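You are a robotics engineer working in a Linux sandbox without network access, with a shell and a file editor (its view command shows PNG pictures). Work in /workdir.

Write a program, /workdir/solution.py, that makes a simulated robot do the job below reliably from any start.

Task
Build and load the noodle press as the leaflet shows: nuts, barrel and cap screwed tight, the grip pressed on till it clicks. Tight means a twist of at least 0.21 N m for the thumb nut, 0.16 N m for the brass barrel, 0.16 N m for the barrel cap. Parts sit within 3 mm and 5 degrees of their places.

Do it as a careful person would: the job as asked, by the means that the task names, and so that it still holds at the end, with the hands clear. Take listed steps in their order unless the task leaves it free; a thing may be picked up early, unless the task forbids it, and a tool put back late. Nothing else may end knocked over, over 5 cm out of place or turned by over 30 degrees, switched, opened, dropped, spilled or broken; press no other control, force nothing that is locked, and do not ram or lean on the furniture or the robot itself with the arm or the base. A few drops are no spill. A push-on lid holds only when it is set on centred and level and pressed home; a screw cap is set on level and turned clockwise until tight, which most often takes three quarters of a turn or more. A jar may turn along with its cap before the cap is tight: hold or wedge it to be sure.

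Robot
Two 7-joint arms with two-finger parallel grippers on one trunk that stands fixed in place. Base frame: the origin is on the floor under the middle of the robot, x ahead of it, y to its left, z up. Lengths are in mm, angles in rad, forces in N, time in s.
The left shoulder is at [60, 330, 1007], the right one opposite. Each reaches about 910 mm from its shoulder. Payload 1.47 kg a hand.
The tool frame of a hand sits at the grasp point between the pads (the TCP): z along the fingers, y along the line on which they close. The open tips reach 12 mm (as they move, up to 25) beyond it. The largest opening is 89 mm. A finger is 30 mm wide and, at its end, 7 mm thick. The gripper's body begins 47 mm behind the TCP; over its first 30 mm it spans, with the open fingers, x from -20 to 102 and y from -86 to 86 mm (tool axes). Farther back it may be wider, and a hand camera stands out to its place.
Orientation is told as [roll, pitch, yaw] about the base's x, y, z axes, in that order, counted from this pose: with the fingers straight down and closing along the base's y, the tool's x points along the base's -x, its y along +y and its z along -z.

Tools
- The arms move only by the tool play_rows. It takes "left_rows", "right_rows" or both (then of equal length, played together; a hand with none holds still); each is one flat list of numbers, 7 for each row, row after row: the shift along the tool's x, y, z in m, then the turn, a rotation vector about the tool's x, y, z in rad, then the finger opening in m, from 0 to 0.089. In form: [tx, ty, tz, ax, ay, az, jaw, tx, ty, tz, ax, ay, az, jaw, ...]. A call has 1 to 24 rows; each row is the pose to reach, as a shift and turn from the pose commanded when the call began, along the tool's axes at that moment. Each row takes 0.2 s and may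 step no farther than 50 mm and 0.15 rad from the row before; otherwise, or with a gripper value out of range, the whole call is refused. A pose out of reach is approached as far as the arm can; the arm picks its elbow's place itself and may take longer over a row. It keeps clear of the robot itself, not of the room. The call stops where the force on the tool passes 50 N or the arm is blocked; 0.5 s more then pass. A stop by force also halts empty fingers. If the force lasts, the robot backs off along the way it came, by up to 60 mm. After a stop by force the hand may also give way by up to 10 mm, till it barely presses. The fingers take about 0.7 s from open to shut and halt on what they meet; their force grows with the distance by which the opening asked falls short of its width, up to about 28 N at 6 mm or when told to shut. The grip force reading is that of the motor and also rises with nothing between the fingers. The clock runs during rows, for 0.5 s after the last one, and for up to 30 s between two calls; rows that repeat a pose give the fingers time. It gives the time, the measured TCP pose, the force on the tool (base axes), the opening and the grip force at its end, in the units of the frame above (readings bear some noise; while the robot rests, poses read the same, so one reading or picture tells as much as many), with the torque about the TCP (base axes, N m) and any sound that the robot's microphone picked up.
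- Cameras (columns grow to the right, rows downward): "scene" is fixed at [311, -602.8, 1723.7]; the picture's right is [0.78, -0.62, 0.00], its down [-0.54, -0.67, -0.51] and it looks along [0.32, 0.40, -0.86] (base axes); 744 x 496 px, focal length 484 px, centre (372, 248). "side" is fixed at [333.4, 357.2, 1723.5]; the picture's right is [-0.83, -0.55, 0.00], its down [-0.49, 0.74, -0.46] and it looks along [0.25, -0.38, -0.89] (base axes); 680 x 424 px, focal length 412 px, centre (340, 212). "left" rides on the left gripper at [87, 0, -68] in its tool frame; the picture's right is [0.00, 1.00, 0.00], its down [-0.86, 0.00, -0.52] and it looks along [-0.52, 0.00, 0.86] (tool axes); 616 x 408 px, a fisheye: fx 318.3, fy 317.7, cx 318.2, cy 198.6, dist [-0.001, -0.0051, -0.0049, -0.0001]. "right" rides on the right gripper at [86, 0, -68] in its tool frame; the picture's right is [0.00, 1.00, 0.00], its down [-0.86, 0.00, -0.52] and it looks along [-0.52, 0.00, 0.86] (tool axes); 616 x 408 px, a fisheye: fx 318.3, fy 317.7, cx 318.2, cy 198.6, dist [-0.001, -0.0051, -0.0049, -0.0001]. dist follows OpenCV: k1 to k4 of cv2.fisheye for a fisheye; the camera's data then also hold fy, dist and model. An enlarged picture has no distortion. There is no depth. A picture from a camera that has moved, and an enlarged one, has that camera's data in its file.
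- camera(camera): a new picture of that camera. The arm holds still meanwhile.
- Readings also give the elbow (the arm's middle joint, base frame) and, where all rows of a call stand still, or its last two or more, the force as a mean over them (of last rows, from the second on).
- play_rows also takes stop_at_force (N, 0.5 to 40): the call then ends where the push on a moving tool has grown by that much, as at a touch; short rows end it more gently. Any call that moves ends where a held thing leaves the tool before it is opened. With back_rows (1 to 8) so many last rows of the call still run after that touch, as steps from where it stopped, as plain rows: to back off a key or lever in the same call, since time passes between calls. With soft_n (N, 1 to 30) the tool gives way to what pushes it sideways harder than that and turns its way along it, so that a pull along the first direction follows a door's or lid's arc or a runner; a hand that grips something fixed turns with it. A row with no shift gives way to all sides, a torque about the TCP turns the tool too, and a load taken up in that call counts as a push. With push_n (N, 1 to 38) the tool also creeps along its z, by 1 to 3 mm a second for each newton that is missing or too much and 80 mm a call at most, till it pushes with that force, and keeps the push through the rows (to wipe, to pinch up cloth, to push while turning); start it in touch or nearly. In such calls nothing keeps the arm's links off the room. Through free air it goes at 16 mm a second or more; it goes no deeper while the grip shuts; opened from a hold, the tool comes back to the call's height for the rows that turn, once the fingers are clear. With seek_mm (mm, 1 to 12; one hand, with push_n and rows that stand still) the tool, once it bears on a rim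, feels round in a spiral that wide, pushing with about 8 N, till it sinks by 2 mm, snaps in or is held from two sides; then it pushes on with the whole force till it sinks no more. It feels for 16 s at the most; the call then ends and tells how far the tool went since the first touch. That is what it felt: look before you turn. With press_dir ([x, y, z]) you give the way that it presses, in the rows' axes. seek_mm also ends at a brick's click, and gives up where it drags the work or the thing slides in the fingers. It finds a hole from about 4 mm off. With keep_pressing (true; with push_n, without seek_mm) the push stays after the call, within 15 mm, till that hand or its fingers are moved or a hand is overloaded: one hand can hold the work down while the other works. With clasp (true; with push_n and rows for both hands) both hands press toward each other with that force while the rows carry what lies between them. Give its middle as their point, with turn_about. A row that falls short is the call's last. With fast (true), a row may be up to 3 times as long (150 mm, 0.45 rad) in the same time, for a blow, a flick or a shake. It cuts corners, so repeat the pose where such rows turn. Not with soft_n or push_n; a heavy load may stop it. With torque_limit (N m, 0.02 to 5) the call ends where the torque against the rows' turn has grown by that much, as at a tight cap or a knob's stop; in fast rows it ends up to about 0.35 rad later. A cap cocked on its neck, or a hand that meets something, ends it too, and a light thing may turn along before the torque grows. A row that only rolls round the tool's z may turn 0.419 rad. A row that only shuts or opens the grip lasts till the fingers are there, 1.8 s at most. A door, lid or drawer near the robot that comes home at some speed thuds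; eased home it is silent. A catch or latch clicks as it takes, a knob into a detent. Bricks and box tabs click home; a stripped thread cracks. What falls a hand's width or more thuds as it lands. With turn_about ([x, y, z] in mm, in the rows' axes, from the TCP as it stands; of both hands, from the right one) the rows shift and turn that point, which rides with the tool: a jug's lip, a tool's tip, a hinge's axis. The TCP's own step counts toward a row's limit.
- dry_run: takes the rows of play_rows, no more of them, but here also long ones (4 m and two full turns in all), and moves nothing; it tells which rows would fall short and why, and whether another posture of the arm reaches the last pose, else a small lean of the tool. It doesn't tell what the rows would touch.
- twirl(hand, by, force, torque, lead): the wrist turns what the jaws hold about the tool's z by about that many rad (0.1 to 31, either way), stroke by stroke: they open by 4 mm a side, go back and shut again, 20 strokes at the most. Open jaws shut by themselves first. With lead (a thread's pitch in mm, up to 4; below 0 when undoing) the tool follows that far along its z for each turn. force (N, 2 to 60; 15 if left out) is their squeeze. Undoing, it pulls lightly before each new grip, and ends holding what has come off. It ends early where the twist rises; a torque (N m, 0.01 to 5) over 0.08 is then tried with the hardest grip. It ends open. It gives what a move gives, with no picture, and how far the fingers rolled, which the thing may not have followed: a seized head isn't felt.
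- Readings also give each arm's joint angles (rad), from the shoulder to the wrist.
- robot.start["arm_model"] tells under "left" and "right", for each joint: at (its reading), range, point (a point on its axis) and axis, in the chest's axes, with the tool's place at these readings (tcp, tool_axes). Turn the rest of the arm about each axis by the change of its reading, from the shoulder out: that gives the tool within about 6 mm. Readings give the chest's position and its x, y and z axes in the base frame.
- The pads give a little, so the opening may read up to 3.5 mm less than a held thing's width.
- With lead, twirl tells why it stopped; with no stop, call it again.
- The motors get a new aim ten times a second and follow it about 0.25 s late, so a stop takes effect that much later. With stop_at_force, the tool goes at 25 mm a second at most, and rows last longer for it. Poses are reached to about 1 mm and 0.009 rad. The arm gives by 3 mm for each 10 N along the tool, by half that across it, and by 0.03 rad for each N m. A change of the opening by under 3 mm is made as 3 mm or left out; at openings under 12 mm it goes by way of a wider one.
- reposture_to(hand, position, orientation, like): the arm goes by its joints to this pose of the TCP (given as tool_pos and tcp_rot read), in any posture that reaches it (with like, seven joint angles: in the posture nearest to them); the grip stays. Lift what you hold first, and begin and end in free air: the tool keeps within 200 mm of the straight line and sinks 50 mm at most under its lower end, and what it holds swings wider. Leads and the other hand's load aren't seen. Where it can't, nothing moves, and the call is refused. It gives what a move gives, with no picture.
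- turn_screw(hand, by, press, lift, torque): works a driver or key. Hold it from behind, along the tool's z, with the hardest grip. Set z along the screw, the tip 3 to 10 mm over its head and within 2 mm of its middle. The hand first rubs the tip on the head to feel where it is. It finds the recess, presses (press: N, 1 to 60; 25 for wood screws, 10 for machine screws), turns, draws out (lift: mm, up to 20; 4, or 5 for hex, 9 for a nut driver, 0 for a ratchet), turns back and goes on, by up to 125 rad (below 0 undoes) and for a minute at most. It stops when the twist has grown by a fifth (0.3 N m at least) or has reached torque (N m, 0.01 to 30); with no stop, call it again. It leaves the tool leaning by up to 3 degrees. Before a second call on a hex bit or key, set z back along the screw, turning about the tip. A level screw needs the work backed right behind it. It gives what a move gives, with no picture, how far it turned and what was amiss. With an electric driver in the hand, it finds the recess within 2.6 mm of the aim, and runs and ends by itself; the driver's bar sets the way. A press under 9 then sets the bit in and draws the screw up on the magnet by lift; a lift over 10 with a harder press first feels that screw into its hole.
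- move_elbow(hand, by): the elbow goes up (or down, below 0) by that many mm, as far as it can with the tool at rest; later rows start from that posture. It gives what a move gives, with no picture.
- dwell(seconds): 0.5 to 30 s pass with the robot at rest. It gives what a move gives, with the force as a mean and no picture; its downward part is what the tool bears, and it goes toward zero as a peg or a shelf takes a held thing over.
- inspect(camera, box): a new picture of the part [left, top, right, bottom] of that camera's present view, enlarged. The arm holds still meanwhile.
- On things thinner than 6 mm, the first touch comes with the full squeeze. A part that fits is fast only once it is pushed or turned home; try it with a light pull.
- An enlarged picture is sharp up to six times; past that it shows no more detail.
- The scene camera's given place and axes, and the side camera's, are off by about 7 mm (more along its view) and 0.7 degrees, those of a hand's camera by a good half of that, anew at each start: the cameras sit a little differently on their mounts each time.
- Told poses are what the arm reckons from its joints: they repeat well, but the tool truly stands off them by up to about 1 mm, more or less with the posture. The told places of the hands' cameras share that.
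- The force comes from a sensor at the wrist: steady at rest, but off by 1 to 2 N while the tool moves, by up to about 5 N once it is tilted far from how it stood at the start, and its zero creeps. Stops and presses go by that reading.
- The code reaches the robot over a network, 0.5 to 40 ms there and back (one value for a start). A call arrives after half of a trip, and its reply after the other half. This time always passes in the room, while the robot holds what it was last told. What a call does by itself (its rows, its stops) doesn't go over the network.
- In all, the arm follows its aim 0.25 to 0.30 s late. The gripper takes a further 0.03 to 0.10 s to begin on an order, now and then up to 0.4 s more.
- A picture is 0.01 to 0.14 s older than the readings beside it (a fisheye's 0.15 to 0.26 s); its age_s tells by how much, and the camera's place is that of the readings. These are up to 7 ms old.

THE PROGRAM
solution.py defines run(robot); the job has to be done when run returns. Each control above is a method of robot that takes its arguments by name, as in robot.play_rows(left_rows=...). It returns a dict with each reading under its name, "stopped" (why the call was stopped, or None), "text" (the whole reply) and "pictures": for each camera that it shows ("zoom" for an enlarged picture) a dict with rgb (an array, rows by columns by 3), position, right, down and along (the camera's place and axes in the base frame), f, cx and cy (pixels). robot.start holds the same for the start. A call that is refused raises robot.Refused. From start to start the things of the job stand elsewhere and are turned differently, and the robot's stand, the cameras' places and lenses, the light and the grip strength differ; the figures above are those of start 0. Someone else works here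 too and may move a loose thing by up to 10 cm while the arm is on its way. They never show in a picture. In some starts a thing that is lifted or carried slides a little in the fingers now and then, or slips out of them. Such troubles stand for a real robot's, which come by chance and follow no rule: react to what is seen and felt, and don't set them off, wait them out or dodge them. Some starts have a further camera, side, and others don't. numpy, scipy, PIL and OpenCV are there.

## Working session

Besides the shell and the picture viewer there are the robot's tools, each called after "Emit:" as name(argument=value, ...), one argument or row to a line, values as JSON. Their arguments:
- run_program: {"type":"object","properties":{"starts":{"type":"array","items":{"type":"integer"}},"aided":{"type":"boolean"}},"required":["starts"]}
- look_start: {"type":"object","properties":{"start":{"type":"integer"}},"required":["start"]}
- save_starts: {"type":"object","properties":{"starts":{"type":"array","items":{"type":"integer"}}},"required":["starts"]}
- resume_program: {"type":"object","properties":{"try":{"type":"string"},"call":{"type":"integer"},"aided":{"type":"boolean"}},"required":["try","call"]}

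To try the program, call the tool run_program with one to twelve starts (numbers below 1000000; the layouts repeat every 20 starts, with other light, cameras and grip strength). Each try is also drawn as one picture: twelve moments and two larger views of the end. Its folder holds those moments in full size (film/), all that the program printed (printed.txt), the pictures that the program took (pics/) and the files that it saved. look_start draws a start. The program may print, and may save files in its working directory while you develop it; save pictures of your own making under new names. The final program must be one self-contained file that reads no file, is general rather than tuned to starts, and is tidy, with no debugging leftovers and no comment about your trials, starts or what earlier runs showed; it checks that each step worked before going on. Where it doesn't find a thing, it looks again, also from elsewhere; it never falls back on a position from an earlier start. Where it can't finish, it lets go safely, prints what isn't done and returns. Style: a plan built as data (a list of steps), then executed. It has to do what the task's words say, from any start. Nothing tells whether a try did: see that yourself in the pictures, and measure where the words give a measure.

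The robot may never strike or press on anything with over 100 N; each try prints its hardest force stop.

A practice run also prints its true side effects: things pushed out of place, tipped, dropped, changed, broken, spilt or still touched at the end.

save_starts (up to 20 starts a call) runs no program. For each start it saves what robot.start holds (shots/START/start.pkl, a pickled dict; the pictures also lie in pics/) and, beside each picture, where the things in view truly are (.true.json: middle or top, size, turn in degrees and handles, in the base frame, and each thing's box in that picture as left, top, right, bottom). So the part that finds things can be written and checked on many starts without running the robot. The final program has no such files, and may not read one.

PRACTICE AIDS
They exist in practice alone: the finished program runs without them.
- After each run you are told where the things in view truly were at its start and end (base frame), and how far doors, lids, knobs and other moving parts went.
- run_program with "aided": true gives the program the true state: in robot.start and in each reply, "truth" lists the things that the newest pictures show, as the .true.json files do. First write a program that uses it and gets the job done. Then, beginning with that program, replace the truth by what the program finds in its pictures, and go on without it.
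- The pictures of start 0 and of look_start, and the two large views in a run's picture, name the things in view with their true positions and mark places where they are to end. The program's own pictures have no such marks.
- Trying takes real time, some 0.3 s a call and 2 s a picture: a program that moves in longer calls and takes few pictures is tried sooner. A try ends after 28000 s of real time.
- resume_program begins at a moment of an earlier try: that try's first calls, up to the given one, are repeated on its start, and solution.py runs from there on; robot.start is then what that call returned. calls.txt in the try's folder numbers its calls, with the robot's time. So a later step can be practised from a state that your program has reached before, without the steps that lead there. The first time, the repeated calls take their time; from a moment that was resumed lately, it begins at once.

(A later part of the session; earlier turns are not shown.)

```bash
cd /workdir && ls src dev && wc -l src/*.py && cat src/a_geometry.py src/b_shapes.py src/c_table.py
```

```text
dev:
bias.py
build.sh
c1.py
cal.py
chk.py
colstat.py
common.py
cup.py
cupfit.py
dbg.py
det.py
det2.py
det3.py
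det4.py
dg.py
dg2.py
drop0.py
dv.py
e1.py
e2.py
e3.py
e4.py
e5.py
e6.py
e7.py
e8.py
ed.py
fitprof.py
h1.py
h2.py
ins.py
kv.py
layouts.py
lean.py
lib0.py
m1.py
mont.py
mos.py
p1.py
plan.py
prof.py
radial.py
rel.py
resume.sh
slips.py
sol.py
top.py
x1.py
x2.py
x3.py

src:
a_geometry.py
b_shapes.py
c_table.py
d_arm.py
e_fit.py
f_find.py
g_scene.py
h_plan.py
i_move.py
j_hand.py
k_build.py
l_run.py
   207 src/a_geometry.py
   197 src/b_shapes.py
    75 src/c_table.py
   281 src/d_arm.py
   158 src/e_fit.py
   128 src/f_find.py
   154 src/g_scene.py
   184 src/h_plan.py
   206 src/i_move.py
   173 src/j_hand.py
   448 src/k_build.py
    28 src/l_run.py
  2239 total
"""Builds and loads the noodle press in the order of its leaflet.

Lengths are in mm, angles in rad, forces in N and twists in N m; places are in the base frame.
"""
import itertools
from collections import namedtuple
from contextlib import suppress
from dataclasses import dataclass, field, replace
from functools import cached_property, lru_cache, partial

import cv2
import numpy as np
from scipy import ndimage
from scipy.optimize import least_squares
from scipy.spatial import cKDTree
from scipy.spatial.transform import Rotation

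# ---------------------------------------------------------------- geometry

UP = np.array([0.0, 0.0, 1.0])
THIRD = 2 * np.pi / 3
rad = np.radians


class Trouble(Exception):
    """Something did not work out; the step may be tried again."""


def unit(v):
    return v / (np.linalg.norm(v, axis=-1, keepdims=True) + 1e-12)


def wrap(angle, period=2 * np.pi):
    return (angle + period / 2) % period - period / 2


def turn(vector):
    return Rotation.from_rotvec(vector).as_matrix()


def turn_vector(matrix):
    return Rotation.from_matrix(matrix).as_rotvec()


def level(angle):
    """The horizontal unit vector with this bearing."""
    return np.array([np.cos(angle), np.sin(angle), 0.0])


def bearing(v):
    return np.arctan2(v[1], v[0])


def flat(v):
    return v * (1.0, 1.0, 0.0)


def span(v):
    """The horizontal length of a vector."""
    return np.hypot(v[..., 0], v[..., 1])


@dataclass(frozen=True, eq=False)
class Pose:
    """A place and a set of axes (the columns of R)."""
    p: np.ndarray
    R: np.ndarray = field(default_factory=lambda: np.eye(3))

    def __matmul__(self, other):
        return Pose(self.p + self.R @ other.p, self.R @ other.R)

    def inverse(self):
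        return Pose(-self.R.T @ self.p, self.R.T)

    def outer(self, points):
        return np.asarray(points, float) @ self.R.T + self.p

    def inner(self, points):
        return (points - self.p) @ self.R

    def shifted(self, shift):
        return Pose(self.p + shift, self.R)

    def raised(self, height):
        return self.shifted(UP * height)

    def turned(self, vector, pivot=None):
        pivot = self.p if pivot is None else pivot
        matrix = turn(vector)
        return Pose(pivot + matrix @ (self.p - pivot), matrix @ self.R)


# The ranges of log(red / green), log(green / blue) and log(green / the table's green).
COLOURS = {
    "table": ((-9, -0.2), (-0.4, 0.2), (-1.4, 9)),
    "red": ((0.55, 9), (-0.25, 0.25), (-9, 9)),
    "brown": ((0.1, 0.62), (-0.08, 0.46), (-9, 0.15)),
    "brass": ((-0.5, 0.7), (0.27, 9), (-9, 9)),
    "dough": ((0.0, 0.45), (0.3, 9), (-0.6, 9)),
    "wood": ((0.0, 0.36), (0.1, 0.5), (-0.55, 9)),
    "white": ((-0.22, 0.15), (-0.15, 0.15), (-0.45, 9)),
    "steel": ((-0.24, 0.2), (-0.2, 0.12), (-0.65, 9)),
    "mirror": ((-0.24, 0.2), (-0.2, 0.12), (-0.65, 9)),
    "black": ((-0.33, 0.12), (-0.28, 0.1), (-9, -0.35)),
}


class Picture:
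    """A camera picture with its projection."""

    def __init__(self, data):
        self.data = data
        self.rgb = data["rgb"]
        self.size = np.array(self.rgb.shape[1::-1])
        axes = np.column_stack([data["right"], data["down"], data["along"]])
        self.pose = Pose(np.array(data["position"], float), Rotation.from_matrix(axes).as_matrix())
        self.focal = np.array([data["f"], data.get("fy", data["f"])])
        self.centre = np.array([data["cx"], data["cy"]]) - 0.5
        self.tool = None
        self.gap = None
        self.close_up = False
        self._windows = {}

    def remount(self, error):
        """Corrects a hand camera's place by an error given in tool axes."""
        self.pose = self.tool @ error @ self.tool.inverse() @ self.pose

    def project(self, points):
        local = self.pose.inner(points)
        if self.data.get("model") == "fisheye":
            radius = span(local) + 1e-9
            angle = np.arctan2(radius, local[..., 2])
            scale = angle * np.polyval([*self.data["dist"][::-1], 1], np.minimum(angle, 1.4) ** 2) / radius
        else:
            scale = 1 / np.maximum(local[..., 2], 1e-3)
        return self.centre + self.focal * local[..., :2] * scale[..., None]

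    def shows(self, pixels, margin=3):
        return np.all((pixels >= margin) & (pixels <= self.size - 1 - margin), axis=-1)

    def scale(self, point):
        """Pixels to the mm at that point."""
        return self.focal[0] / np.linalg.norm(point - self.pose.p)

    def filtered(self, method, blur, pixels):
        """The values at some pixels of what a method makes of the picture; only the part needed is worked out."""
        ends = [(pixels[..., k].min(initial=9999), pixels[..., k].max(initial=0)) for k in (0, 1)]
        low, high = np.clip(np.transpose(ends), 0, self.size - 1)
        known = self._windows.get((method, blur))
        if not (known and np.all(known[0] <= low) and np.all(high <= known[1])):
            low, high = np.minimum(low, high) - 30, high + 30
            corner, end = np.maximum(low - 4 * blur, 0).astype(int), (high + 4 * blur).astype(int)
            window = method(self.rgb[corner[1]:end[1], corner[0]:end[0]], blur)
            known = self._windows[method, blur] = low, high, corner, window
        return sample(known[3], pixels - known[2])

    @cached_property
    def smooth(self):
        return cv2.GaussianBlur(self.rgb, (0, 0), 1.0)

    @cached_property
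    def table_green(self):
        r, g, _ = np.log(self.smooth[::4, ::4].reshape(-1, 3).T + 8.0)
        table = (r - g < -0.25) & (g > 3.8)
        return np.median(g[table] if table.mean() > 0.03 else g)

    def coloured(self, colour, pixels):
        """Which of the pixels have this colour; a close-up has no measure for brightness."""
        rgb = sample(self.smooth, pixels)
        r, g, b = np.moveaxis(np.log(rgb + 8.0), -1, 0)
        hues = [r - g, g - b] if self.close_up else [r - g, g - b, g - self.table_green]
        glare = (rgb[..., 0] > 235) & (rgb[..., 1] > 235) & (colour in ("brass", "steel", "white"))
        fits = np.all([(low <= hue) & (hue <= high) for hue, (low, high) in zip(hues, COLOURS[colour])], axis=0)
        return (fits | glare) & self.shows(pixels, 0)


def tones(rgb, blur):
    """A picture on a scale on which equal contrasts give equal steps."""
    return cv2.GaussianBlur(100 * np.log(rgb.astype(np.float32) + 40), (0, 0), blur)


def edges(rgb, blur):
    """For each pixel, its edge strength (0 to 1) times the cosine and sine of twice the edge's angle."""
    shades, gain = tones(rgb, blur), 2.5 * np.hypot(blur, 1.0) / 8
    gx, gy = cv2.Sobel(shades, -1, 1, 0, scale=gain), cv2.Sobel(shades, -1, 0, 1, scale=gain)
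    cosine, sine = (cv2.transform(image, np.full((1, 3), 1 / 3)) for image in (gx * gx - gy * gy, 2 * gx * gy))
    step = np.sqrt(cv2.magnitude(cosine, sine)) + 1e-6
    return cv2.merge([cosine, sine]) / (step * (step + 14))[..., None]


def sample(image, pixels):
    """The image's values at pixel places of any shape (..., 2); zero outside it."""
    places = np.clip(pixels.reshape(-1, 2), -9, 30000).astype(np.float32)
    count = len(places)
    places = np.pad(places, ((0, -count % 256 or 256), (0, 0))).reshape(-1, 256, 2)
    values = cv2.remap(image, places, None, cv2.INTER_LINEAR)
    return values.reshape(-1, *image.shape[2:])[:count].reshape(pixels.shape[:-1] + image.shape[2:])


def exposed_like(sharp, coarse):
    """The sharp picture with the exposure of the coarse one, which also fills in where the sharp one is washed out."""
    sharp, coarse = sharp.astype(np.float32), coarse.astype(np.float32)
    usable = cv2.GaussianBlur((sharp.max(2) < 250).astype(np.float32), (0, 0), 2)[..., None]
    gain = (cv2.blur(coarse * usable, (91, 91)) + 1) / (cv2.blur(sharp * usable, (91, 91)) + 1)
    return np.clip(usable * sharp * gain + (1 - usable) * coarse, 0, 255)


# ---------------------------------------------------------------- shapes of the parts


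class Turned:
    """A body of revolution about an upright axis.

    The profile runs anticlockwise through (radius, height); a third number weighs that corner's edge.
    """

    def __init__(self, colour, profile, at=(0, 0, 0), weight=1.0):
        self.colour, self.at, self.weight = colour, np.array(at, float), weight
        self.corners = np.array([corner[:2] for corner in profile], float)
        self.marks = np.array([corner[2] if len(corner) > 2 else 0.4 for corner in profile])
        self.sides = np.roll(self.corners, -1, axis=0) - self.corners
        self.normals = unit(self.sides[:, ::-1] * (1, -1))

    @staticmethod
    def _spin(radial, angles):
        radial = np.broadcast_to(radial, (len(angles), 2))
        return np.c_[radial[:, 0] * np.cos(angles), radial[:, 0] * np.sin(angles), radial[:, 1]]

    def outline(self, eye, spacing):
        """Points on the edges that face the eye, with their tangents, outward normals and weights."""
        eye, found = eye - self.at, []
        for index, (corner, side, normal) in enumerate(zip(self.corners, self.sides, self.normals)):
            before = self.normals[index - 1]
            if corner[0] > 0:
                count = max(int(2 * np.pi * corner[0] / spacing), 10)
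                angles = (np.arange(count) + 0.37 * index) * 2 * np.pi / count
                points = self._spin(corner, angles)
                faces = [np.sum(self._spin(n, angles) * (eye - points), axis=1) > 0 for n in (before, normal)]
                weights = np.where(faces[0] & faces[1], self.marks[index], 1.0) * (faces[0] | faces[1])
                found.append(np.c_[points + self.at, self._spin((1, 0), angles + np.pi / 2),
                                   self._spin(unit(before + normal), angles),
                                   weights * 2 * np.pi * corner[0] / count])
            if normal[0] > 0.05:
                reach = (corner[0] - normal[1] * (eye[2] - corner[1]) / normal[0]) / (span(eye) + 1e-9)
                count = max(int(np.linalg.norm(side) / spacing), 1)
                shares = (np.arange(count)[:, None] + 0.5) / count
                for sign in (-1, 1) if abs(reach) < 1 else ():
                    angles = np.full(count, bearing(eye) + sign * np.arccos(reach))
                    found.append(np.c_[self._spin(corner + shares * side, angles) + self.at,
                                       self._spin(unit(side), angles), self._spin(normal, angles),
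                                       np.full(count, np.linalg.norm(side) / count)])
        return np.vstack(found) * ([1] * 9 + [self.weight])

    def surface(self, spacing):
        """Points spread evenly over the surface, with their normals."""
        areas = np.linalg.norm(self.sides, axis=1) * 2 * np.pi * (self.corners[:, 0] + self.sides[:, 0] / 2)
        steps = np.arange(0.5, areas.sum() / spacing ** 2)
        places = np.interp(steps * spacing ** 2, np.r_[0, np.cumsum(areas)], np.arange(len(areas) + 1))
        index = np.minimum(places.astype(int), len(areas) - 1)
        profile = self.corners[index] + (places - index)[:, None] * self.sides[index]
        return np.c_[self._spin(profile, steps * 2.4) + self.at, self._spin(self.normals[index], steps * 2.4)]

    def hides(self, points, eye):
        """Which points this body hides from the eye."""
        start, ray = (points - self.at)[:, None], (eye - points)[:, None]
        rise = np.where(abs(self.sides[:, 1]) < 0.01, 0.01, self.sides[:, 1])
        share0, share1 = (start[..., 2] - self.corners[:, 1]) / rise, ray[..., 2] / rise
        radius0, radius1 = self.corners[:, 0] + share0 * self.sides[:, 0], share1 * self.sides[:, 0]
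        a = span(ray) ** 2 - radius1 ** 2 + 1e-9
        b = np.sum(start[..., :2] * ray[..., :2], axis=-1) - radius0 * radius1
        root = b * b - a * (span(start) ** 2 - radius0 ** 2)
        hidden = np.zeros(len(points), bool)
        for sign in (-1, 1):
            way = (-b + sign * np.sqrt(abs(root))) / a
            share = share0 + way * share1
            hidden |= np.any((root > 0) & (way > 0) & (way < 1) & (share >= 0) & (share <= 1), axis=1)
        return hidden


class Block:
    """A box between two corners, turned about the upright."""

    def __init__(self, colour, low, high, yaw=0.0, weight=1.0):
        self.colour, self.weight, self.axes = colour, weight, turn(UP * yaw)
        self.middle, self.half = np.add(low, high) / 2, np.subtract(high, low) / 2

    def outline(self, eye, spacing):
        eye, found = eye @ self.axes - self.middle, []
        for (along, one, two), a, b in itertools.product(((0, 1, 2), (1, 2, 0), (2, 0, 1)), (-1, 1), (-1, 1)):
            faces = int(a * eye[one] > self.half[one]) + int(b * eye[two] > self.half[two])
            count = max(int(2 * self.half[along] / spacing), 1)
            tangent, corner = np.eye(3)[along], a * np.eye(3)[one] + b * np.eye(3)[two]
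            points = self.middle + self.half * (corner + np.outer((2 * np.arange(count) + 1) / count - 1, tangent))
            weight = (0.0, 1.0, 0.3)[faces] * self.weight * 2 * self.half[along] / count
            found.append(np.c_[points @ self.axes.T,
                               np.tile([*self.axes @ tangent, *self.axes @ unit(corner), weight], (count, 1))])
        return np.vstack(found)

    def surface(self, spacing):
        grid = [np.linspace(-1, 1, int(np.ceil(2 * half / spacing)) + 1) for half in self.half]
        grid = np.stack(np.meshgrid(*grid), axis=-1).reshape(-1, 3)
        grid = grid[abs(grid).max(1) == 1]
        return np.c_[(self.middle + grid * self.half) @ self.axes.T, unit(np.trunc(grid)) @ self.axes.T]

    def hides(self, points, eye):
        start, ray = points @ self.axes - self.middle, (eye - points) @ self.axes + 1e-9
        near, far = np.sort([(-self.half - start) / ray, (self.half - start) / ray], axis=0)
        return np.maximum(near.max(1), 0) < np.minimum(far.min(1), 1)


STUD_CIRCLE, STUD_HEIGHT = 72.0, 118.0
STUDS = np.array([STUD_CIRCLE * level(k * THIRD) for k in range(3)])
STUD_TIP = [(0, 104), (4, 104, 0.1), (4, 116.3), (2.8, 118), (0, 118)]
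RACK_TOP = 10.0
PEGS = [Pose(np.array([x, 0, RACK_TOP])) for x in (-50, 0, 50)]

SHAPES = {
    "base": [Turned("red", [(0, 0), (90, 0), (92, 2), (92, 12.5), (89.2, 16), (38.9, 16), (38.9, 18), (35.8, 18),
                            (34.8, 16), (0, 16)], weight=0.6)]
    + [Turned("mirror", [(0, 16), (4, 16, 0), (4, 104, 0), (0, 104)], at, 0.5) for at in STUDS]
    + [Turned("steel", STUD_TIP, at, 3) for at in STUDS],
    "tip": [Turned("steel", STUD_TIP)],
    "cup": [Turned("white", [(0, 0), (31, 0), (40.8, 30), (39.15, 30.95), (29.4, 3.4, 0.2), (0, 3.4)])],
    "leg": [Turned("mirror", [(4.5, 1.5, 1), (5.8, 0), (8.5, 0), (9, 0.8), (9, 74.2, 0), (4.5, 73.5, 0)], weight=0.3),
            Turned("mirror", [(4.5, 73.5, 1), (9, 74.2, 1), (8.5, 75), (5.8, 75)])],
    "rack": [Block("wood", (-75, -25, 0), (75, 25, RACK_TOP))]
    + [Turned("wood", [(0, 0), (3.8, 0), (3.8, 18), (0, 18)], peg.p, 0.1) for peg in PEGS],
    "yoke": [Turned("red", [(16.2, 0), (31.8, 0), (32.8, 1), (32.8, 13), (20.5, 13, 0), (20.5, 12.8, 0.2), (16.2, 12.8)]),
             Turned("brass", [(20.5, 13), (23.9, 13, 1), (23.9, 19.3), (23.2, 20), (21.5, 20), (20.5, 19)])]
    + [Turned("red", [(4.6, 0), (12.4, 0), (12.4, 13), (6.3, 13), (4.6, 11.3, 1)], at) for at in STUDS]
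    + [Block("red", (30, -8.1, 2.3), (64, 8.1, 11), k * THIRD) for k in range(3)],
    "nut": [Turned("black", [(4.3, 1.3, 1), (5.8, 0), (8.6, 0, 0.7), (8.8, 5), (13.9, 5), (14.9, 6), (14.9, 15), (13.9, 16),
                             (4.3, 16, 1)])],
    "die": [Turned("mirror", [(0, 0), (18.7, 0), (19.9, 1.2), (19.9, 14.9, 0), (0, 14.9)], weight=0.5),
            Turned("mirror", [(0, 14.9), (19.9, 14.9, 1), (18.7, 16, 0.6), (0, 16)])],
    "barrel": [Turned("brass", [(24.3, 0, 0.7), (27.3, 0), (27.8, 0.6), (27.8, 8.1), (28.4, 8.8, 0.1), (28.4, 19.2),
                                (24.3, 20.4), (24.3, 66.9), (23.2, 67.1, 0.1), (23.2, 74.3), (22.5, 75, 0.7),
                                (21.3, 75), (20.3, 74, 0.7), (20.3, 8), (24.3, 7, 0.2)])],
    "dough": [Turned("dough", [(0, 0), (15, 0), (18.5, 4), (18.5, 30.7, 0.2), (14.9, 34.7), (0, 34.7)])],
    "plunger": [Turned("white", [(0, 0), (18, 0), (19.9, 2), (19.9, 15.3, 0.2), (18.9, 16, 0.2), (0, 16)]),
                Turned("mirror", [(0, 16), (5.5, 16, 1), (5.5, 74.7), (4, 75, 0.2), (4, 85.5), (2.9, 87), (0, 87)],
                       weight=2)],
    "cap": [Turned("brass", [(23.6, 1.4), (25, 0), (28, 0), (28, 10), (28, 14.7), (26.9, 16), (7.7, 16, 1),
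                             (6.1, 14.5, 1.5), (6.1, 11.5, 1.5), (7.7, 10, 1), (23.6, 10, 0.2)])],
    "grip": [Turned("brown", [(0, 12), (4.3, 12, 0), (4.3, 0, 1), (14, 0), (14, 13), (22, 15), (22, 25, 0.1), (14, 31, 0),
                              (0, 31)])],
}


@dataclass(eq=False)
class Thing:
    """A part, and where it is believed to be. Its pose has its origin in the middle of its underside."""
    kind: str
    pose: Pose
    score: float = 0.0

    @property
    def solids(self):
        return SHAPES[self.kind]

    @property
    def points(self):
        return self.pose.outer(SKINS[self.kind])

    @property
    def middle(self):
        return self.pose.outer(UP * HEIGHT[self.kind] / 2)

    @property
    def axis(self):
        return self.pose.R[:, 2]

    @property
    def tilt(self):
        return np.arctan2(span(self.axis), self.axis[2])

    @property
    def bottom(self):
        return self.pose.p[2] + (FINE_SKINS[self.kind] @ self.pose.R[2]).min()

    def at(self, pose):
        return replace(self, pose=pose)

    def shifted(self, shift):
        return self.at(self.pose.shifted(shift))

    def hides(self, points, eye):
        return np.any([solid.hides(self.pose.inner(points), self.pose.inner(eye)) for solid in self.solids], axis=0)


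def cloud(things):
    return np.vstack([np.zeros((0, 3)), *(thing.points for thing in things)])


def skin(kind, spacing):
    return np.vstack([solid.surface(spacing)[:, :3] for solid in SHAPES[kind]])


SKINS = {kind: skin(kind, 13 if kind == "base" else 7) for kind in SHAPES}
FINE_SKINS = {kind: skin(kind, 1.5) for kind in SHAPES}
HEIGHT = {kind: points[:, 2].max() for kind, points in FINE_SKINS.items()}
RADIUS = {kind: span(points).max() for kind, points in SKINS.items()}


# ---------------------------------------------------------------- the table

TABLE_HEIGHT = 740.0
LEAFLET_LEAN = rad(17)


def table_pixels(rgb):
    """Where a picture has the table's blue-green."""
    r, g, b = np.moveaxis(cv2.GaussianBlur(rgb.astype(np.float32), (0, 0), 1.0) + 8, -1, 0)
    return (g > 1.22 * r) & (b > 1.22 * r) & (b < 1.5 * g) & (g > 35)


class Table:
    """The table top and the leaflet on it, from a picture of a fixed camera."""
    CELL = 5.0

    def __init__(self, picture):
        self.z = TABLE_HEIGHT
        xs, ys = np.meshgrid(np.arange(-500, 1400, self.CELL), np.arange(-1400, 1400, self.CELL), indexing="ij")
        places = np.dstack([xs, ys, np.full(xs.shape, self.z)])
        pixels = picture.project(places)
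        seen = ndimage.binary_erosion(picture.shows(pixels), iterations=3)
        top = ndimage.binary_opening(sample(table_pixels(picture.rgb).astype(np.float32), pixels) > 0.5, iterations=2)
        labels, count = ndimage.label(top)
        if not count:
            raise Trouble("the table is not in view")
        top = labels == 1 + np.argmax(np.bincount(labels.ravel())[1:])
        self.outline = cv2.convexHull(places[top][:, :2].astype(np.float32))
        inside = places[top]
        rim = places[seen & top & ~ndimage.binary_erosion(ndimage.binary_fill_holes(top))]
        self.inward, self.front = self._front_edge(inside, rim)
        self.along = np.cross(UP, self.inward)
        self.ends = np.percentile(inside @ self.along, [0.05, 99.95])
        self.leaflet = self._leaflet(rim)

    @staticmethod
    def _front_edge(inside, rim):
        """The straight edge that faces the robot: its normal into the table, and its distance."""
        best = (-1, None, None)
        for angle in bearing(inside.mean(0)) + rad(np.arange(-50, 50, 0.5)):
            depth = rim @ level(angle)
            front = np.percentile(depth, 2)
            best = max(best, (np.sum(abs(depth - front) < 7), angle, front), key=lambda b: b[0])
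        return level(best[1]), best[2]

    def _leaflet(self, rim):
        """The leaflet's foot as a pose: x points into it, y along it."""
        depth = rim @ self.inward - self.front
        rim = rim[(depth > 300) & (depth < 600)]
        best = (0, 0.0, None)
        for angle in bearing(self.inward) + rad(np.arange(-20, 20.1, 1.0)) if len(rim) else ():
            depth = rim @ level(angle)
            near = abs(depth[:, None] - depth) < 6
            line = near[np.argmax(near.sum(1))]
            best = max(best, (line.sum(), angle, rim[line]), key=lambda b: b[0])
        if best[0] * self.CELL < 150:
            return None
        axes = turn(UP * best[1])
        return Pose(axes @ np.percentile(best[2] @ axes, [10, 90], axis=0).mean(0), axes)

    def margin(self, point):
        """How far inside the seen table top a point lies."""
        return cv2.pointPolygonTest(self.outline, (float(point[0]), float(point[1])), True)

    def place(self, depth, aside):
        """The points of the top at these distances behind the front edge and along it."""
        return np.multiply.outer(self.front + depth, self.inward) + np.multiply.outer(aside, self.along) + UP * self.z

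    def leaflet_distance(self, points):
        if self.leaflet is None:
            return np.full(len(points), np.inf)
        x, y, z = self.leaflet.inner(points).T
        return np.max([z * np.sin(LEAFLET_LEAN) - x * np.cos(LEAFLET_LEAN), abs(y) - 250, z - 300], axis=0)
```

```bash
cd /workdir && cat src/d_arm.py src/e_fit.py
```

```text
# ---------------------------------------------------------------- arms

OPEN = 89.0
PALM = 47.0
WRIST_BACK, WRIST_ASIDE = 247.0, 76.0
UPPER_ARM, FOREARM, FOREARM_KINK = 297.7, 351.2, 0.222
STRETCH = 642.0
SWING = rad(150)
FINGERS_DOWN = np.diag([-1.0, 1.0, -1.0])

Posture = namedtuple("Posture", "wrist elbow bend")


def fingertip(gap):
    """How far the fingertips stand beyond the TCP at this opening."""
    return np.sqrt(55.0 ** 2 - (gap / 2 - 8.9) ** 2) - 30.0


def hand_axes(heading, tilt=0.0):
    """Tool axes with the camera toward the heading and the fingers tilted from straight down toward it."""
    return turn(UP * heading) @ turn([0, -tilt, 0]) @ np.diag([1.0, -1.0, -1.0])


def heading_of(R):
    return bearing(R[:, 1]) + np.pi / 2


def tilt_of(R):
    return np.arctan2(R[2, 0], -R[2, 2])


def hand_boxes(gap):
    """The hand as boxes (low corner, high corner) in tool axes; the last two are the camera and its bracket."""
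    side, tip = gap / 2, fingertip(gap)
    finger = [((-15.5, side, tip - 39), (15.5, side + 7.5, tip)),
              ((-8, side + 7, tip - 39), (8, side + 14, tip - 8)),
              ((-14, side + 2, tip - 53), (14, side + 17, tip - 39)),
              ((-14, 14, -PALM), (14, side + 34, tip - 53)),
              ((-7, 50, -75), (7, 55 + 0.7 * side, -33 - 0.25 * side))]
    other = [((a[0], -b[1], a[2]), (b[0], -a[1], b[2])) for a, b in finger]
    body = [((-22, -52, -80), (32, 52, -PALM)), ((-38, -51, -150), (38, 51, -80)),
            ((-57, -28, -121), (-32, 28, -78)), ((36, -6, -127), (85, 6, -88)), ((74, -14, -99), (110, 14, -62))]
    return np.array(finger + other + body, float)


def hand_corners(pose, gap):
    return pose.outer(hand_boxes(gap)[:, list(itertools.product((0, 1), repeat=3)), np.arange(3)])


class Link:
    """The line to the robot, with its newest readings."""

    def __init__(self, robot):
        self.robot = robot
        self.readings = robot.start

    def call(self, name, **arguments):
        try:
            reply = getattr(self.robot, name)(**arguments)
        except self.robot.Refused as refusal:
            raise Trouble(f"{name} was refused: {refusal}") from None
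        if "time_s" in reply and "left_tool_pos" in reply:
            self.readings = reply
        trace_call(self, name, arguments, reply)  # DEBUG
        return reply

    def zoom(self, camera, lens, points, aspect=1.0):
        """An enlarged picture of the part of a camera's view that holds the points."""
        pixels = lens.project(points)
        if not lens.shows(pixels).any():
            raise Trouble(f"the place is out of the {camera} camera's view")
        low, high = np.maximum(pixels.min(0), 0), np.minimum(pixels.max(0), lens.size)
        half = np.array([aspect, 1.0]) * max(*((high - low) / (aspect, 1.0)), lens.size[0] / 6 / aspect) / 2
        half = np.minimum(half, lens.size / 2)
        middle = np.clip((low + high) / 2, half, lens.size - half)
        box = [int(round(v)) for v in (*(middle - half), *(middle + half))]
        return Picture(self.call("inspect", camera=camera, box=box)["pictures"]["zoom"])

    def view(self, camera):
        return Picture(self.call("camera", camera=camera)["pictures"][camera])

    def mosaic(self, camera, points, times=3):
        """A fixed camera's view, enlarged tile by tile wherever it shows some of the points."""
        whole = self.view(camera)
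        rgb = cv2.resize(whole.rgb, None, fx=times, fy=times, interpolation=cv2.INTER_CUBIC)
        large = Picture({**whole.data, "rgb": rgb, **{key: whole.data[key] * times for key in ("f", "cx", "cy")}})
        pixels = whole.project(points)
        for cell in np.unique((pixels[whole.shows(pixels)] * times // whole.size).astype(int), axis=0):
            (left, top), (right, bottom) = cell * whole.size // times, -(-(cell + 1) * whole.size // times)
            box = [int(v) for v in (left, top, right, bottom)]
            tile = Picture(self.call("inspect", camera=camera, box=box)["pictures"]["zoom"])
            grid = np.dstack(np.meshgrid(np.arange(left * times, right * times), np.arange(top * times, bottom * times)))
            source = np.clip((grid - large.centre) / large.focal * tile.focal + tile.centre, 0, tile.size - 1)
            coarse = rgb[top * times:bottom * times, left * times:right * times]
            coarse[:] = exposed_like(sample(tile.rgb, source), coarse)
        return large


class Arm:
    """One arm with its gripper and its camera."""

    def __init__(self, link, side):
        self.link, self.side = link, side
        start = link.robot.start
        model = start["arm_model"][side]
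        self.shoulder = np.array(start["chest position"]) + np.array(model["point"][0]) @ np.array(start["chest axes"])
        self.roll_sign = np.sign(model["axis"][6][2])
        self.lens = Picture(start["pictures"][side])
        self.mount = self.pose.inverse() @ self.lens.pose
        self.mount_error = None
        self.jaw = self.gap
        self.held = None
        self.hold = None
        self.parked = False

    def reading(self, name):
        return np.array(self.link.readings[f"{self.side}_{name}"], float)

    @property
    def pose(self):
        axes = Rotation.from_euler("xyz", self.reading("tcp_rot")).as_matrix() @ FINGERS_DOWN
        return Pose(self.reading("tool_pos"), axes)

    @property
    def gap(self):
        return float(self.reading("finger_gap"))

    @property
    def force(self):
        return self.reading("ft_force")

    def twist(self, point):
        """The torque on the tool about the vertical through a point."""
        return self.reading("torque")[2] + np.cross(self.pose.p - point, self.force)[2] / 1000

    def azimuth(self, point):
        return bearing(point - self.shoulder)

    @lru_cache(maxsize=64)
    def posture(self, pose):
        """The wrist, the elbow and the wrist's bend at this pose in the plain posture, with the elbow on top."""
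        along = pose.R[:, 2]
        back = pose.p - WRIST_BACK * along
        outward = forearm = flat(back - self.shoulder)
        for _ in range(2):
            offset = unit(forearm - (forearm @ along) * along)
            sign = np.sign(offset @ outward)
            wrist = back - WRIST_ASIDE * sign * offset
            length = np.linalg.norm(wrist - self.shoulder)
            line = (wrist - self.shoulder) / length
            over = unit(UP - line[2] * line)
            reach = (length ** 2 + UPPER_ARM ** 2 - FOREARM ** 2) / (2 * length)
            rise = np.sqrt(max(UPPER_ARM ** 2 - reach ** 2, 0))
            dip = np.arcsin(rise / FOREARM) + FOREARM_KINK
            forearm = np.cos(dip) * line - np.sin(dip) * over
        return Posture(wrist, self.shoulder + reach * line + rise * over, sign * np.arccos(forearm @ along))

    def contorted(self):
        """Whether the arm has drifted far from its plain posture."""
        drift = np.linalg.norm(self.reading("elbow") - self.posture(self.pose).elbow)
        return drift > 170 or max(abs(self.reading("joint angles")[[0, 2]])) > 2.0 or self.wrist_flipped()

    def wrist_flipped(self):
        """Whether the forearm has rolled over, so that the wrist bends the other way."""
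        return abs(self.reading("joint angles")[4]) > 2.0

    def lift_elbow(self):
        """Brings an elbow that has sunk back on top, so that the forearm is where the planning takes it to be."""
        sunk = self.posture(self.pose).elbow[2] - self.reading("elbow")[2]
        if sunk > 15:
            with suppress(Trouble):
                self.link.call("move_elbow", hand=self.side, by=float(sunk))

    def slack(self, pose):
        """How much farther the arm could stretch at this pose."""
        return STRETCH - np.linalg.norm(self.posture(pose).wrist - self.shoulder)

    def swing(self, pose):
        """The hand's heading, counted from the way the arm points."""
        return wrap(heading_of(pose.R) - self.azimuth(pose.p - WRIST_BACK * pose.R[:, 2]))

    def reaches(self, pose):
        swing = SWING if abs(tilt_of(pose.R)) < rad(12) else rad(115)
        return self.slack(pose) > 0 and span(self.posture(pose).wrist - self.shoulder) > 190 and abs(self.swing(pose)) < swing

    def polar(self, pose, present=False):
        """A pose as azimuth, radius, height, heading counted from the azimuth, and tilt."""
        azimuth = self.azimuth(pose.p)
        near = self.roll_sign * self.reading("joint angles")[6] if present else self.swing(pose)
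        heading = near + wrap(heading_of(pose.R) - azimuth - near)
        return np.array([azimuth, span(pose.p - self.shoulder), pose.p[2], heading, tilt_of(pose.R)])

    def from_polar(self, polar):
        """The inverse of polar(), drawn in toward the shoulder as far as the reach demands."""
        azimuth, radius, height, heading, tilt = polar
        pose = Pose(flat(self.shoulder) + radius * level(azimuth) + UP * height, hand_axes(azimuth + heading, tilt))
        for _ in range(3):
            pose = pose.shifted(min(self.slack(pose) + 2, 0) * level(azimuth))
        return pose

    def play(self, poses, jaw=None, **options):
        """Plays tool poses as rows; gives the reply of the last call."""
        self.jaw = self.jaw if jaw is None else float(np.clip(jaw, 0, OPEN))
        self.parked = False
        for first in range(0, len(poses), 24):
            chunk, origin, rows = poses[first:first + 24], self.pose.inverse(), []
            for pose in chunk:
                step = origin @ pose
                rows += [*(step.p / 1000), *turn_vector(step.R), self.jaw / 1000]
            reply = self.link.call("play_rows", **{f"{self.side}_rows": [round(float(v), 7) for v in rows]}, **options)
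            if reply["stopped"]:
                break
        return reply

    def follow(self, way, speed=200.0, jaw=None, still=0, **options):
        """Moves along the poses of a way, easing in and out, and then stands still for some rows."""
        way, sweep_of_row = [self.pose, *way], 0.35 if options.get("fast") else 0.14
        cost = [max(np.linalg.norm(b.p - a.p) / (0.2 * speed), np.linalg.norm(turn_vector(a.R.T @ b.R)) / sweep_of_row, 1e-6)
                for a, b in zip(way, way[1:])]
        marks = np.r_[0, np.cumsum(cost)]
        ramp = [0.25, 0.6] if speed > 60 else []
        steps = ramp + [1.0] * max(int(np.ceil(marks[-1] - 2 * sum(ramp))), 0 if ramp else 1) + ramp[::-1]
        poses = []
        for at in np.interp(np.cumsum(steps) / sum(steps) * marks[-1], marks, np.arange(len(way))):
            index = min(int(at), len(way) - 2)
            a, b, share = way[index], way[index + 1], at - index
            poses.append(Pose(a.p + share * (b.p - a.p), a.R @ turn(share * turn_vector(a.R.T @ b.R))))
        return self.play(poses + poses[-1:] * still, jaw, **options)

    def go(self, *way, speed=200.0, jaw=None, **options):
        """Moves through free air and makes sure that the hand got there."""
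        for poses in (way, way[-1:]):
            stopped = self.follow(poses, speed, jaw, still=2, **options)["stopped"]
            miss = way[-1].inverse() @ self.pose
            miss = max(np.linalg.norm(miss.p), 150 * np.linalg.norm(turn_vector(miss.R)))
            if miss < 5 and not stopped:
                return
            note("  missed", (way[-1].inverse() @ self.pose).p, turn_vector((way[-1].inverse() @ self.pose).R), stopped, self.force)  # DEBUG
            if stopped or miss > 25:
                break
        raise Trouble(f"the {self.side} arm did not arrive: {stopped or 'it fell short'}")

    def go_exactly(self, pose):
        """Comes down to a pose in a wary move and short ones that take out its miss."""
        self.go(pose.raised(4), speed=25, stop_at_force=5)
        self.go(pose.raised(2), speed=25)
        if span(self.pose.p - pose.p) > 0.3:
            self.go(pose, speed=25)

    def rest(self, rows=2, jaw=None):
        return self.play([self.pose] * rows, jaw)

    def camera_at(self, pose):
        """The hand camera's projection with the tool at this pose."""
        self.lens.pose = pose @ (self.mount_error or Pose(np.zeros(3))) @ self.mount
        return self.lens

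    def look(self, points=None, margin=0.0):
        """A picture from the hand camera; with points, an enlarged one of them and a margin round them."""
        tool = self.pose
        if points is None:
            picture = self.link.view(self.side)
        else:
            lens = self.camera_at(tool)
            spread = margin * np.vstack([lens.pose.R.T[:2], -lens.pose.R.T[:2]])
            picture = self.link.zoom(self.side, lens, np.reshape(points[:, None] + spread, (-1, 3)))
        picture.tool, picture.gap = Pose(picture.pose.p - tool.R @ self.mount.p, tool.R), self.gap
        picture.close_up = points is not None
        if self.mount_error:
            picture.remount(self.mount_error)
        return picture

    def lowest(self, pose, gap):
        """The height of the lowest point of the hand and its load."""
        return min([hand_corners(pose, gap)[..., 2].min(), *(thing.bottom for thing in self.carried(pose))])

    def carried(self, pose=None):
        """What the hand holds, as a list, with the tool where it is or at another pose."""
        return [self.held.at((pose or self.pose) @ self.hold)] if self.held else []


# ---------------------------------------------------------------- fitting shapes to pictures

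SLIDE_X, SLIDE_Y, SLIDE_Z, TURN_X, TURN_Y, TURN_Z = np.eye(6)


def in_sight(picture, points, things):
    """Which points the picture shows, unhidden by the things or by the hand that took it."""
    eye = picture.pose.p
    seen = picture.shows(picture.project(points))
    for thing in things:
        seen[seen] &= ~thing.hides(points[seen], eye)
    if picture.tool is not None:
        for low, high in hand_boxes(picture.gap)[[0, 1, 2, 5, 6, 7, 10]]:
            seen[seen] &= ~Block("", low - 1, high + 1).hides(picture.tool.inner(points[seen]), picture.tool.inner(eye))
    return seen


class Outline:
    """The edges that some things should show in a picture."""

    def __init__(self, picture, things, others=(), count=400):
        def trace(spacing):
            rows = []
            for thing in things:
                part = np.vstack([solid.outline(thing.pose.inner(picture.pose.p), spacing) for solid in thing.solids])
                rows.append(np.c_[thing.pose.outer(part[:, :3]), part[:, 3:6] @ thing.pose.R.T,
                                  part[:, 6:9] @ thing.pose.R.T, part[:, 9]])
            rows = np.vstack(rows)
            return rows[rows[:, 9] > 0]

        def shown(rows):
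            return in_sight(picture, rows[:, :3] + 0.3 * rows[:, 6:9], [*things, *others])

        self.picture = picture
        rows = trace(max(6.0 * shown(trace(6.0)).sum() / count, 0.5))
        rows = rows[shown(rows)]
        self.points, self.tangents, self.weights = rows[:, :3], rows[:, 3:6], rows[:, 9]
        self.length = self.weights.sum()
        self.weights = self.weights / max(self.length, 1e-9)
        self.pixels = picture.project(self.points)
        self.along = unit(picture.project(self.points + 0.1 * self.tangents) - self.pixels)
        self.across = self.along[:, ::-1] * (1, -1)

    def flow(self, motions, pivot):
        """How far each pixel moves for one unit of each motion (a shift and a turn about the pivot)."""
        moves = [motion[:3] + np.cross(motion[3:], self.points - pivot) for motion in motions]
        return np.array([self.picture.project(self.points + 1e-3 * move) - self.pixels for move in moves]) * 1e3

    def agreement(self, pixels, blur):
        """How well the picture's edges run along the outline laid at these pixels, from about 0 to 1."""
        nx, ny = self.across.T
        return np.einsum("...nk,nk->...", self.picture.filtered(edges, blur, pixels),
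                         np.c_[nx * nx - ny * ny, 2 * nx * ny] * self.weights[:, None])

    def share(self, found):
        """The share of the outline that was found; edges that all run one way count for little."""
        part, whole = (np.linalg.det(self.across.T * weights @ self.across) for weights in (self.weights * found, self.weights))
        return np.sqrt(abs(part) / (whole + 1e-4))

    def nearest_edges(self, within):
        """For each point, how many pixels across the outline the likeliest edge lies, and how clear it is."""
        offsets = np.arange(-2.5 * within - 1, 2.5 * within + 1.01, 0.5)
        line = self.pixels[:, None] + offsets[:, None] * self.across[:, None]
        shades = sum(self.picture.filtered(tones, 0.9, line + k * self.along[:, None]) for k in (-2, 0, 2)) / 3
        steps = 3.0 * np.sqrt(np.mean((shades[:, 2:] - shades[:, :-2]) ** 2, axis=2))
        before, here, after, offsets = steps[:, :-2], steps[:, 1:-1], steps[:, 2:], offsets[2:-2]
        clear = here ** 2 / (here ** 2 + 10 ** 2) * ((here > before) & (here >= after))
        best = np.arange(len(here)), np.argmax(clear * np.sqrt(here) * np.exp(-0.5 * (offsets / within) ** 2), axis=1)
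        fine = 0.25 * (after - before)[best] / np.maximum((2 * here - before - after)[best], 1e-6)
        return offsets[best[1]] + np.clip(fine, -0.25, 0.25), clear[best]


def moved(things, motion, pivot):
    return [thing.at(thing.pose.turned(motion[3:], pivot).shifted(motion[:3])) for thing in things]


def sweep(picture, things, motions, ranges, others=(), steps=12):
    """Moves the things together, within a range for each motion, to where their edges agree best."""
    pivot = things[0].middle
    for _ in range(4):
        outline = Outline(picture, things, others, 250)
        if len(outline.points) < 20:
            break
        flow = outline.flow(motions, pivot)
        speeds = np.sqrt(np.mean(np.sum(flow ** 2, axis=2), axis=1))
        blur = float(np.clip(np.ceil(max(np.multiply(ranges, speeds)) / steps), 1, 12))
        axes = [np.linspace(-r, r, 2 * min(int(np.ceil(r * s / blur)), 2 * steps) + 1) for r, s in zip(ranges, speeds)]
        grid = np.stack(np.meshgrid(*axes), axis=-1).reshape(-1, len(motions))
        scores = np.concatenate([outline.agreement(outline.pixels + np.tensordot(part, flow, 1), blur)
                                 for part in np.array_split(grid, len(grid) // 1000 + 1)])
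        motion = grid[np.argmax(scores)] @ np.array(motions)
        things, pivot, ranges = moved(things, motion, pivot), pivot + motion[:3], 3 * blur / speeds
        if blur < 2:
            break
    return things


def snap(picture, things, motions, others=(), doubts=None):
    """Draws the things onto the nearest edges; gives them and the share of their outline that was found.

    doubts tell how far each motion is expected to go; without them the motions are free.
    """
    pivot, gone = things[0].middle, np.zeros(len(motions))
    stiffness = np.diag(1e-3 / np.square(doubts if doubts is not None else np.full(len(motions), 30.0)))
    found = 0.0
    for within in (3.0, 2.0, 1.5, 1.0):
        outline = Outline(picture, things, others, 500)
        if len(outline.points) < 20:
            return things, 0.0
        offsets, clear = outline.nearest_edges(within)
        slopes = np.einsum("mnk,nk->nm", outline.flow(motions, pivot), outline.across)
        step = np.zeros(len(motions))
        for _ in range(6):
            weights = outline.weights * clear / (1 + ((offsets - slopes @ step) / (0.6 * within)) ** 2) ** 2
            step = np.linalg.solve(slopes.T * weights @ slopes + stiffness, slopes.T @ (weights * offsets) - stiffness @ gone)
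        found = outline.share(clear * (abs(offsets - slopes @ step) < max(1.2, 0.3 * picture.scale(pivot))))
        motion = step @ np.array(motions)
        things, pivot, gone = moved(things, motion, pivot), pivot + motion[:3], gone + step
    return things, found


def slid(picture, thing):
    """A held thing where a close-up shows it; a slide between the fingers is believed only if it fits clearly better."""
    fit = partial(snap, picture, motions=np.eye(6), doubts=[0.7, 0.7, 0.7, 0.025, 0.025, 0.03])
    (seen,), found = fit(sweep(picture, [thing], [SLIDE_Z], [24], steps=32))
    if found < 1.5 * fit([thing])[1] + 0.05:
        return thing
    note("  SLID", thing.kind, seen.middle - thing.middle, round(found, 2))  # DEBUG
    return thing.shifted(UP * (seen.middle - thing.middle))


def mount_error(pictures, sightings):
    """How a hand camera sits off its told place, from pictures of one thing and its fitted pose in each.

    Gives that error in tool axes, the thing where it truly is, and the mean miss that is left, in mm.
    """
    marks = []
    for picture, thing in zip(pictures, sightings):
        outline = Outline(picture, [thing], count=300)
        offsets, clear = outline.nearest_edges(1.0)
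        weights = np.sqrt(outline.weights * clear * (abs(offsets) < 1.5)) / picture.scale(thing.middle)
        marks.append((thing.pose.inner(outline.points), outline.pixels + offsets[:, None] * outline.across,
                      outline.across * weights[:, None]))

    def unpack(x):
        return Pose(x[:3], turn(x[3:6] / 100)), sightings[0].pose.turned(UP * x[9] / 100).shifted(x[6:9])

    def misses(x):
        error, pose = unpack(x)
        rows = [np.sum((picture.project((picture.tool @ error.inverse() @ picture.tool.inverse() @ pose).outer(points))
                        - pixels) * across, axis=1) for picture, (points, pixels, across) in zip(pictures, marks)]
        return np.concatenate([*rows, x[:3] / 15, x[3:6] / 3.5, [(pose.p[2] - TABLE_HEIGHT) / 4, x[9] / 100]])

    fit = least_squares(misses, np.zeros(10))
    error, pose = unpack(fit.x)
    return error, sightings[0].at(pose), np.sqrt(2 * fit.cost / len(pictures))
```

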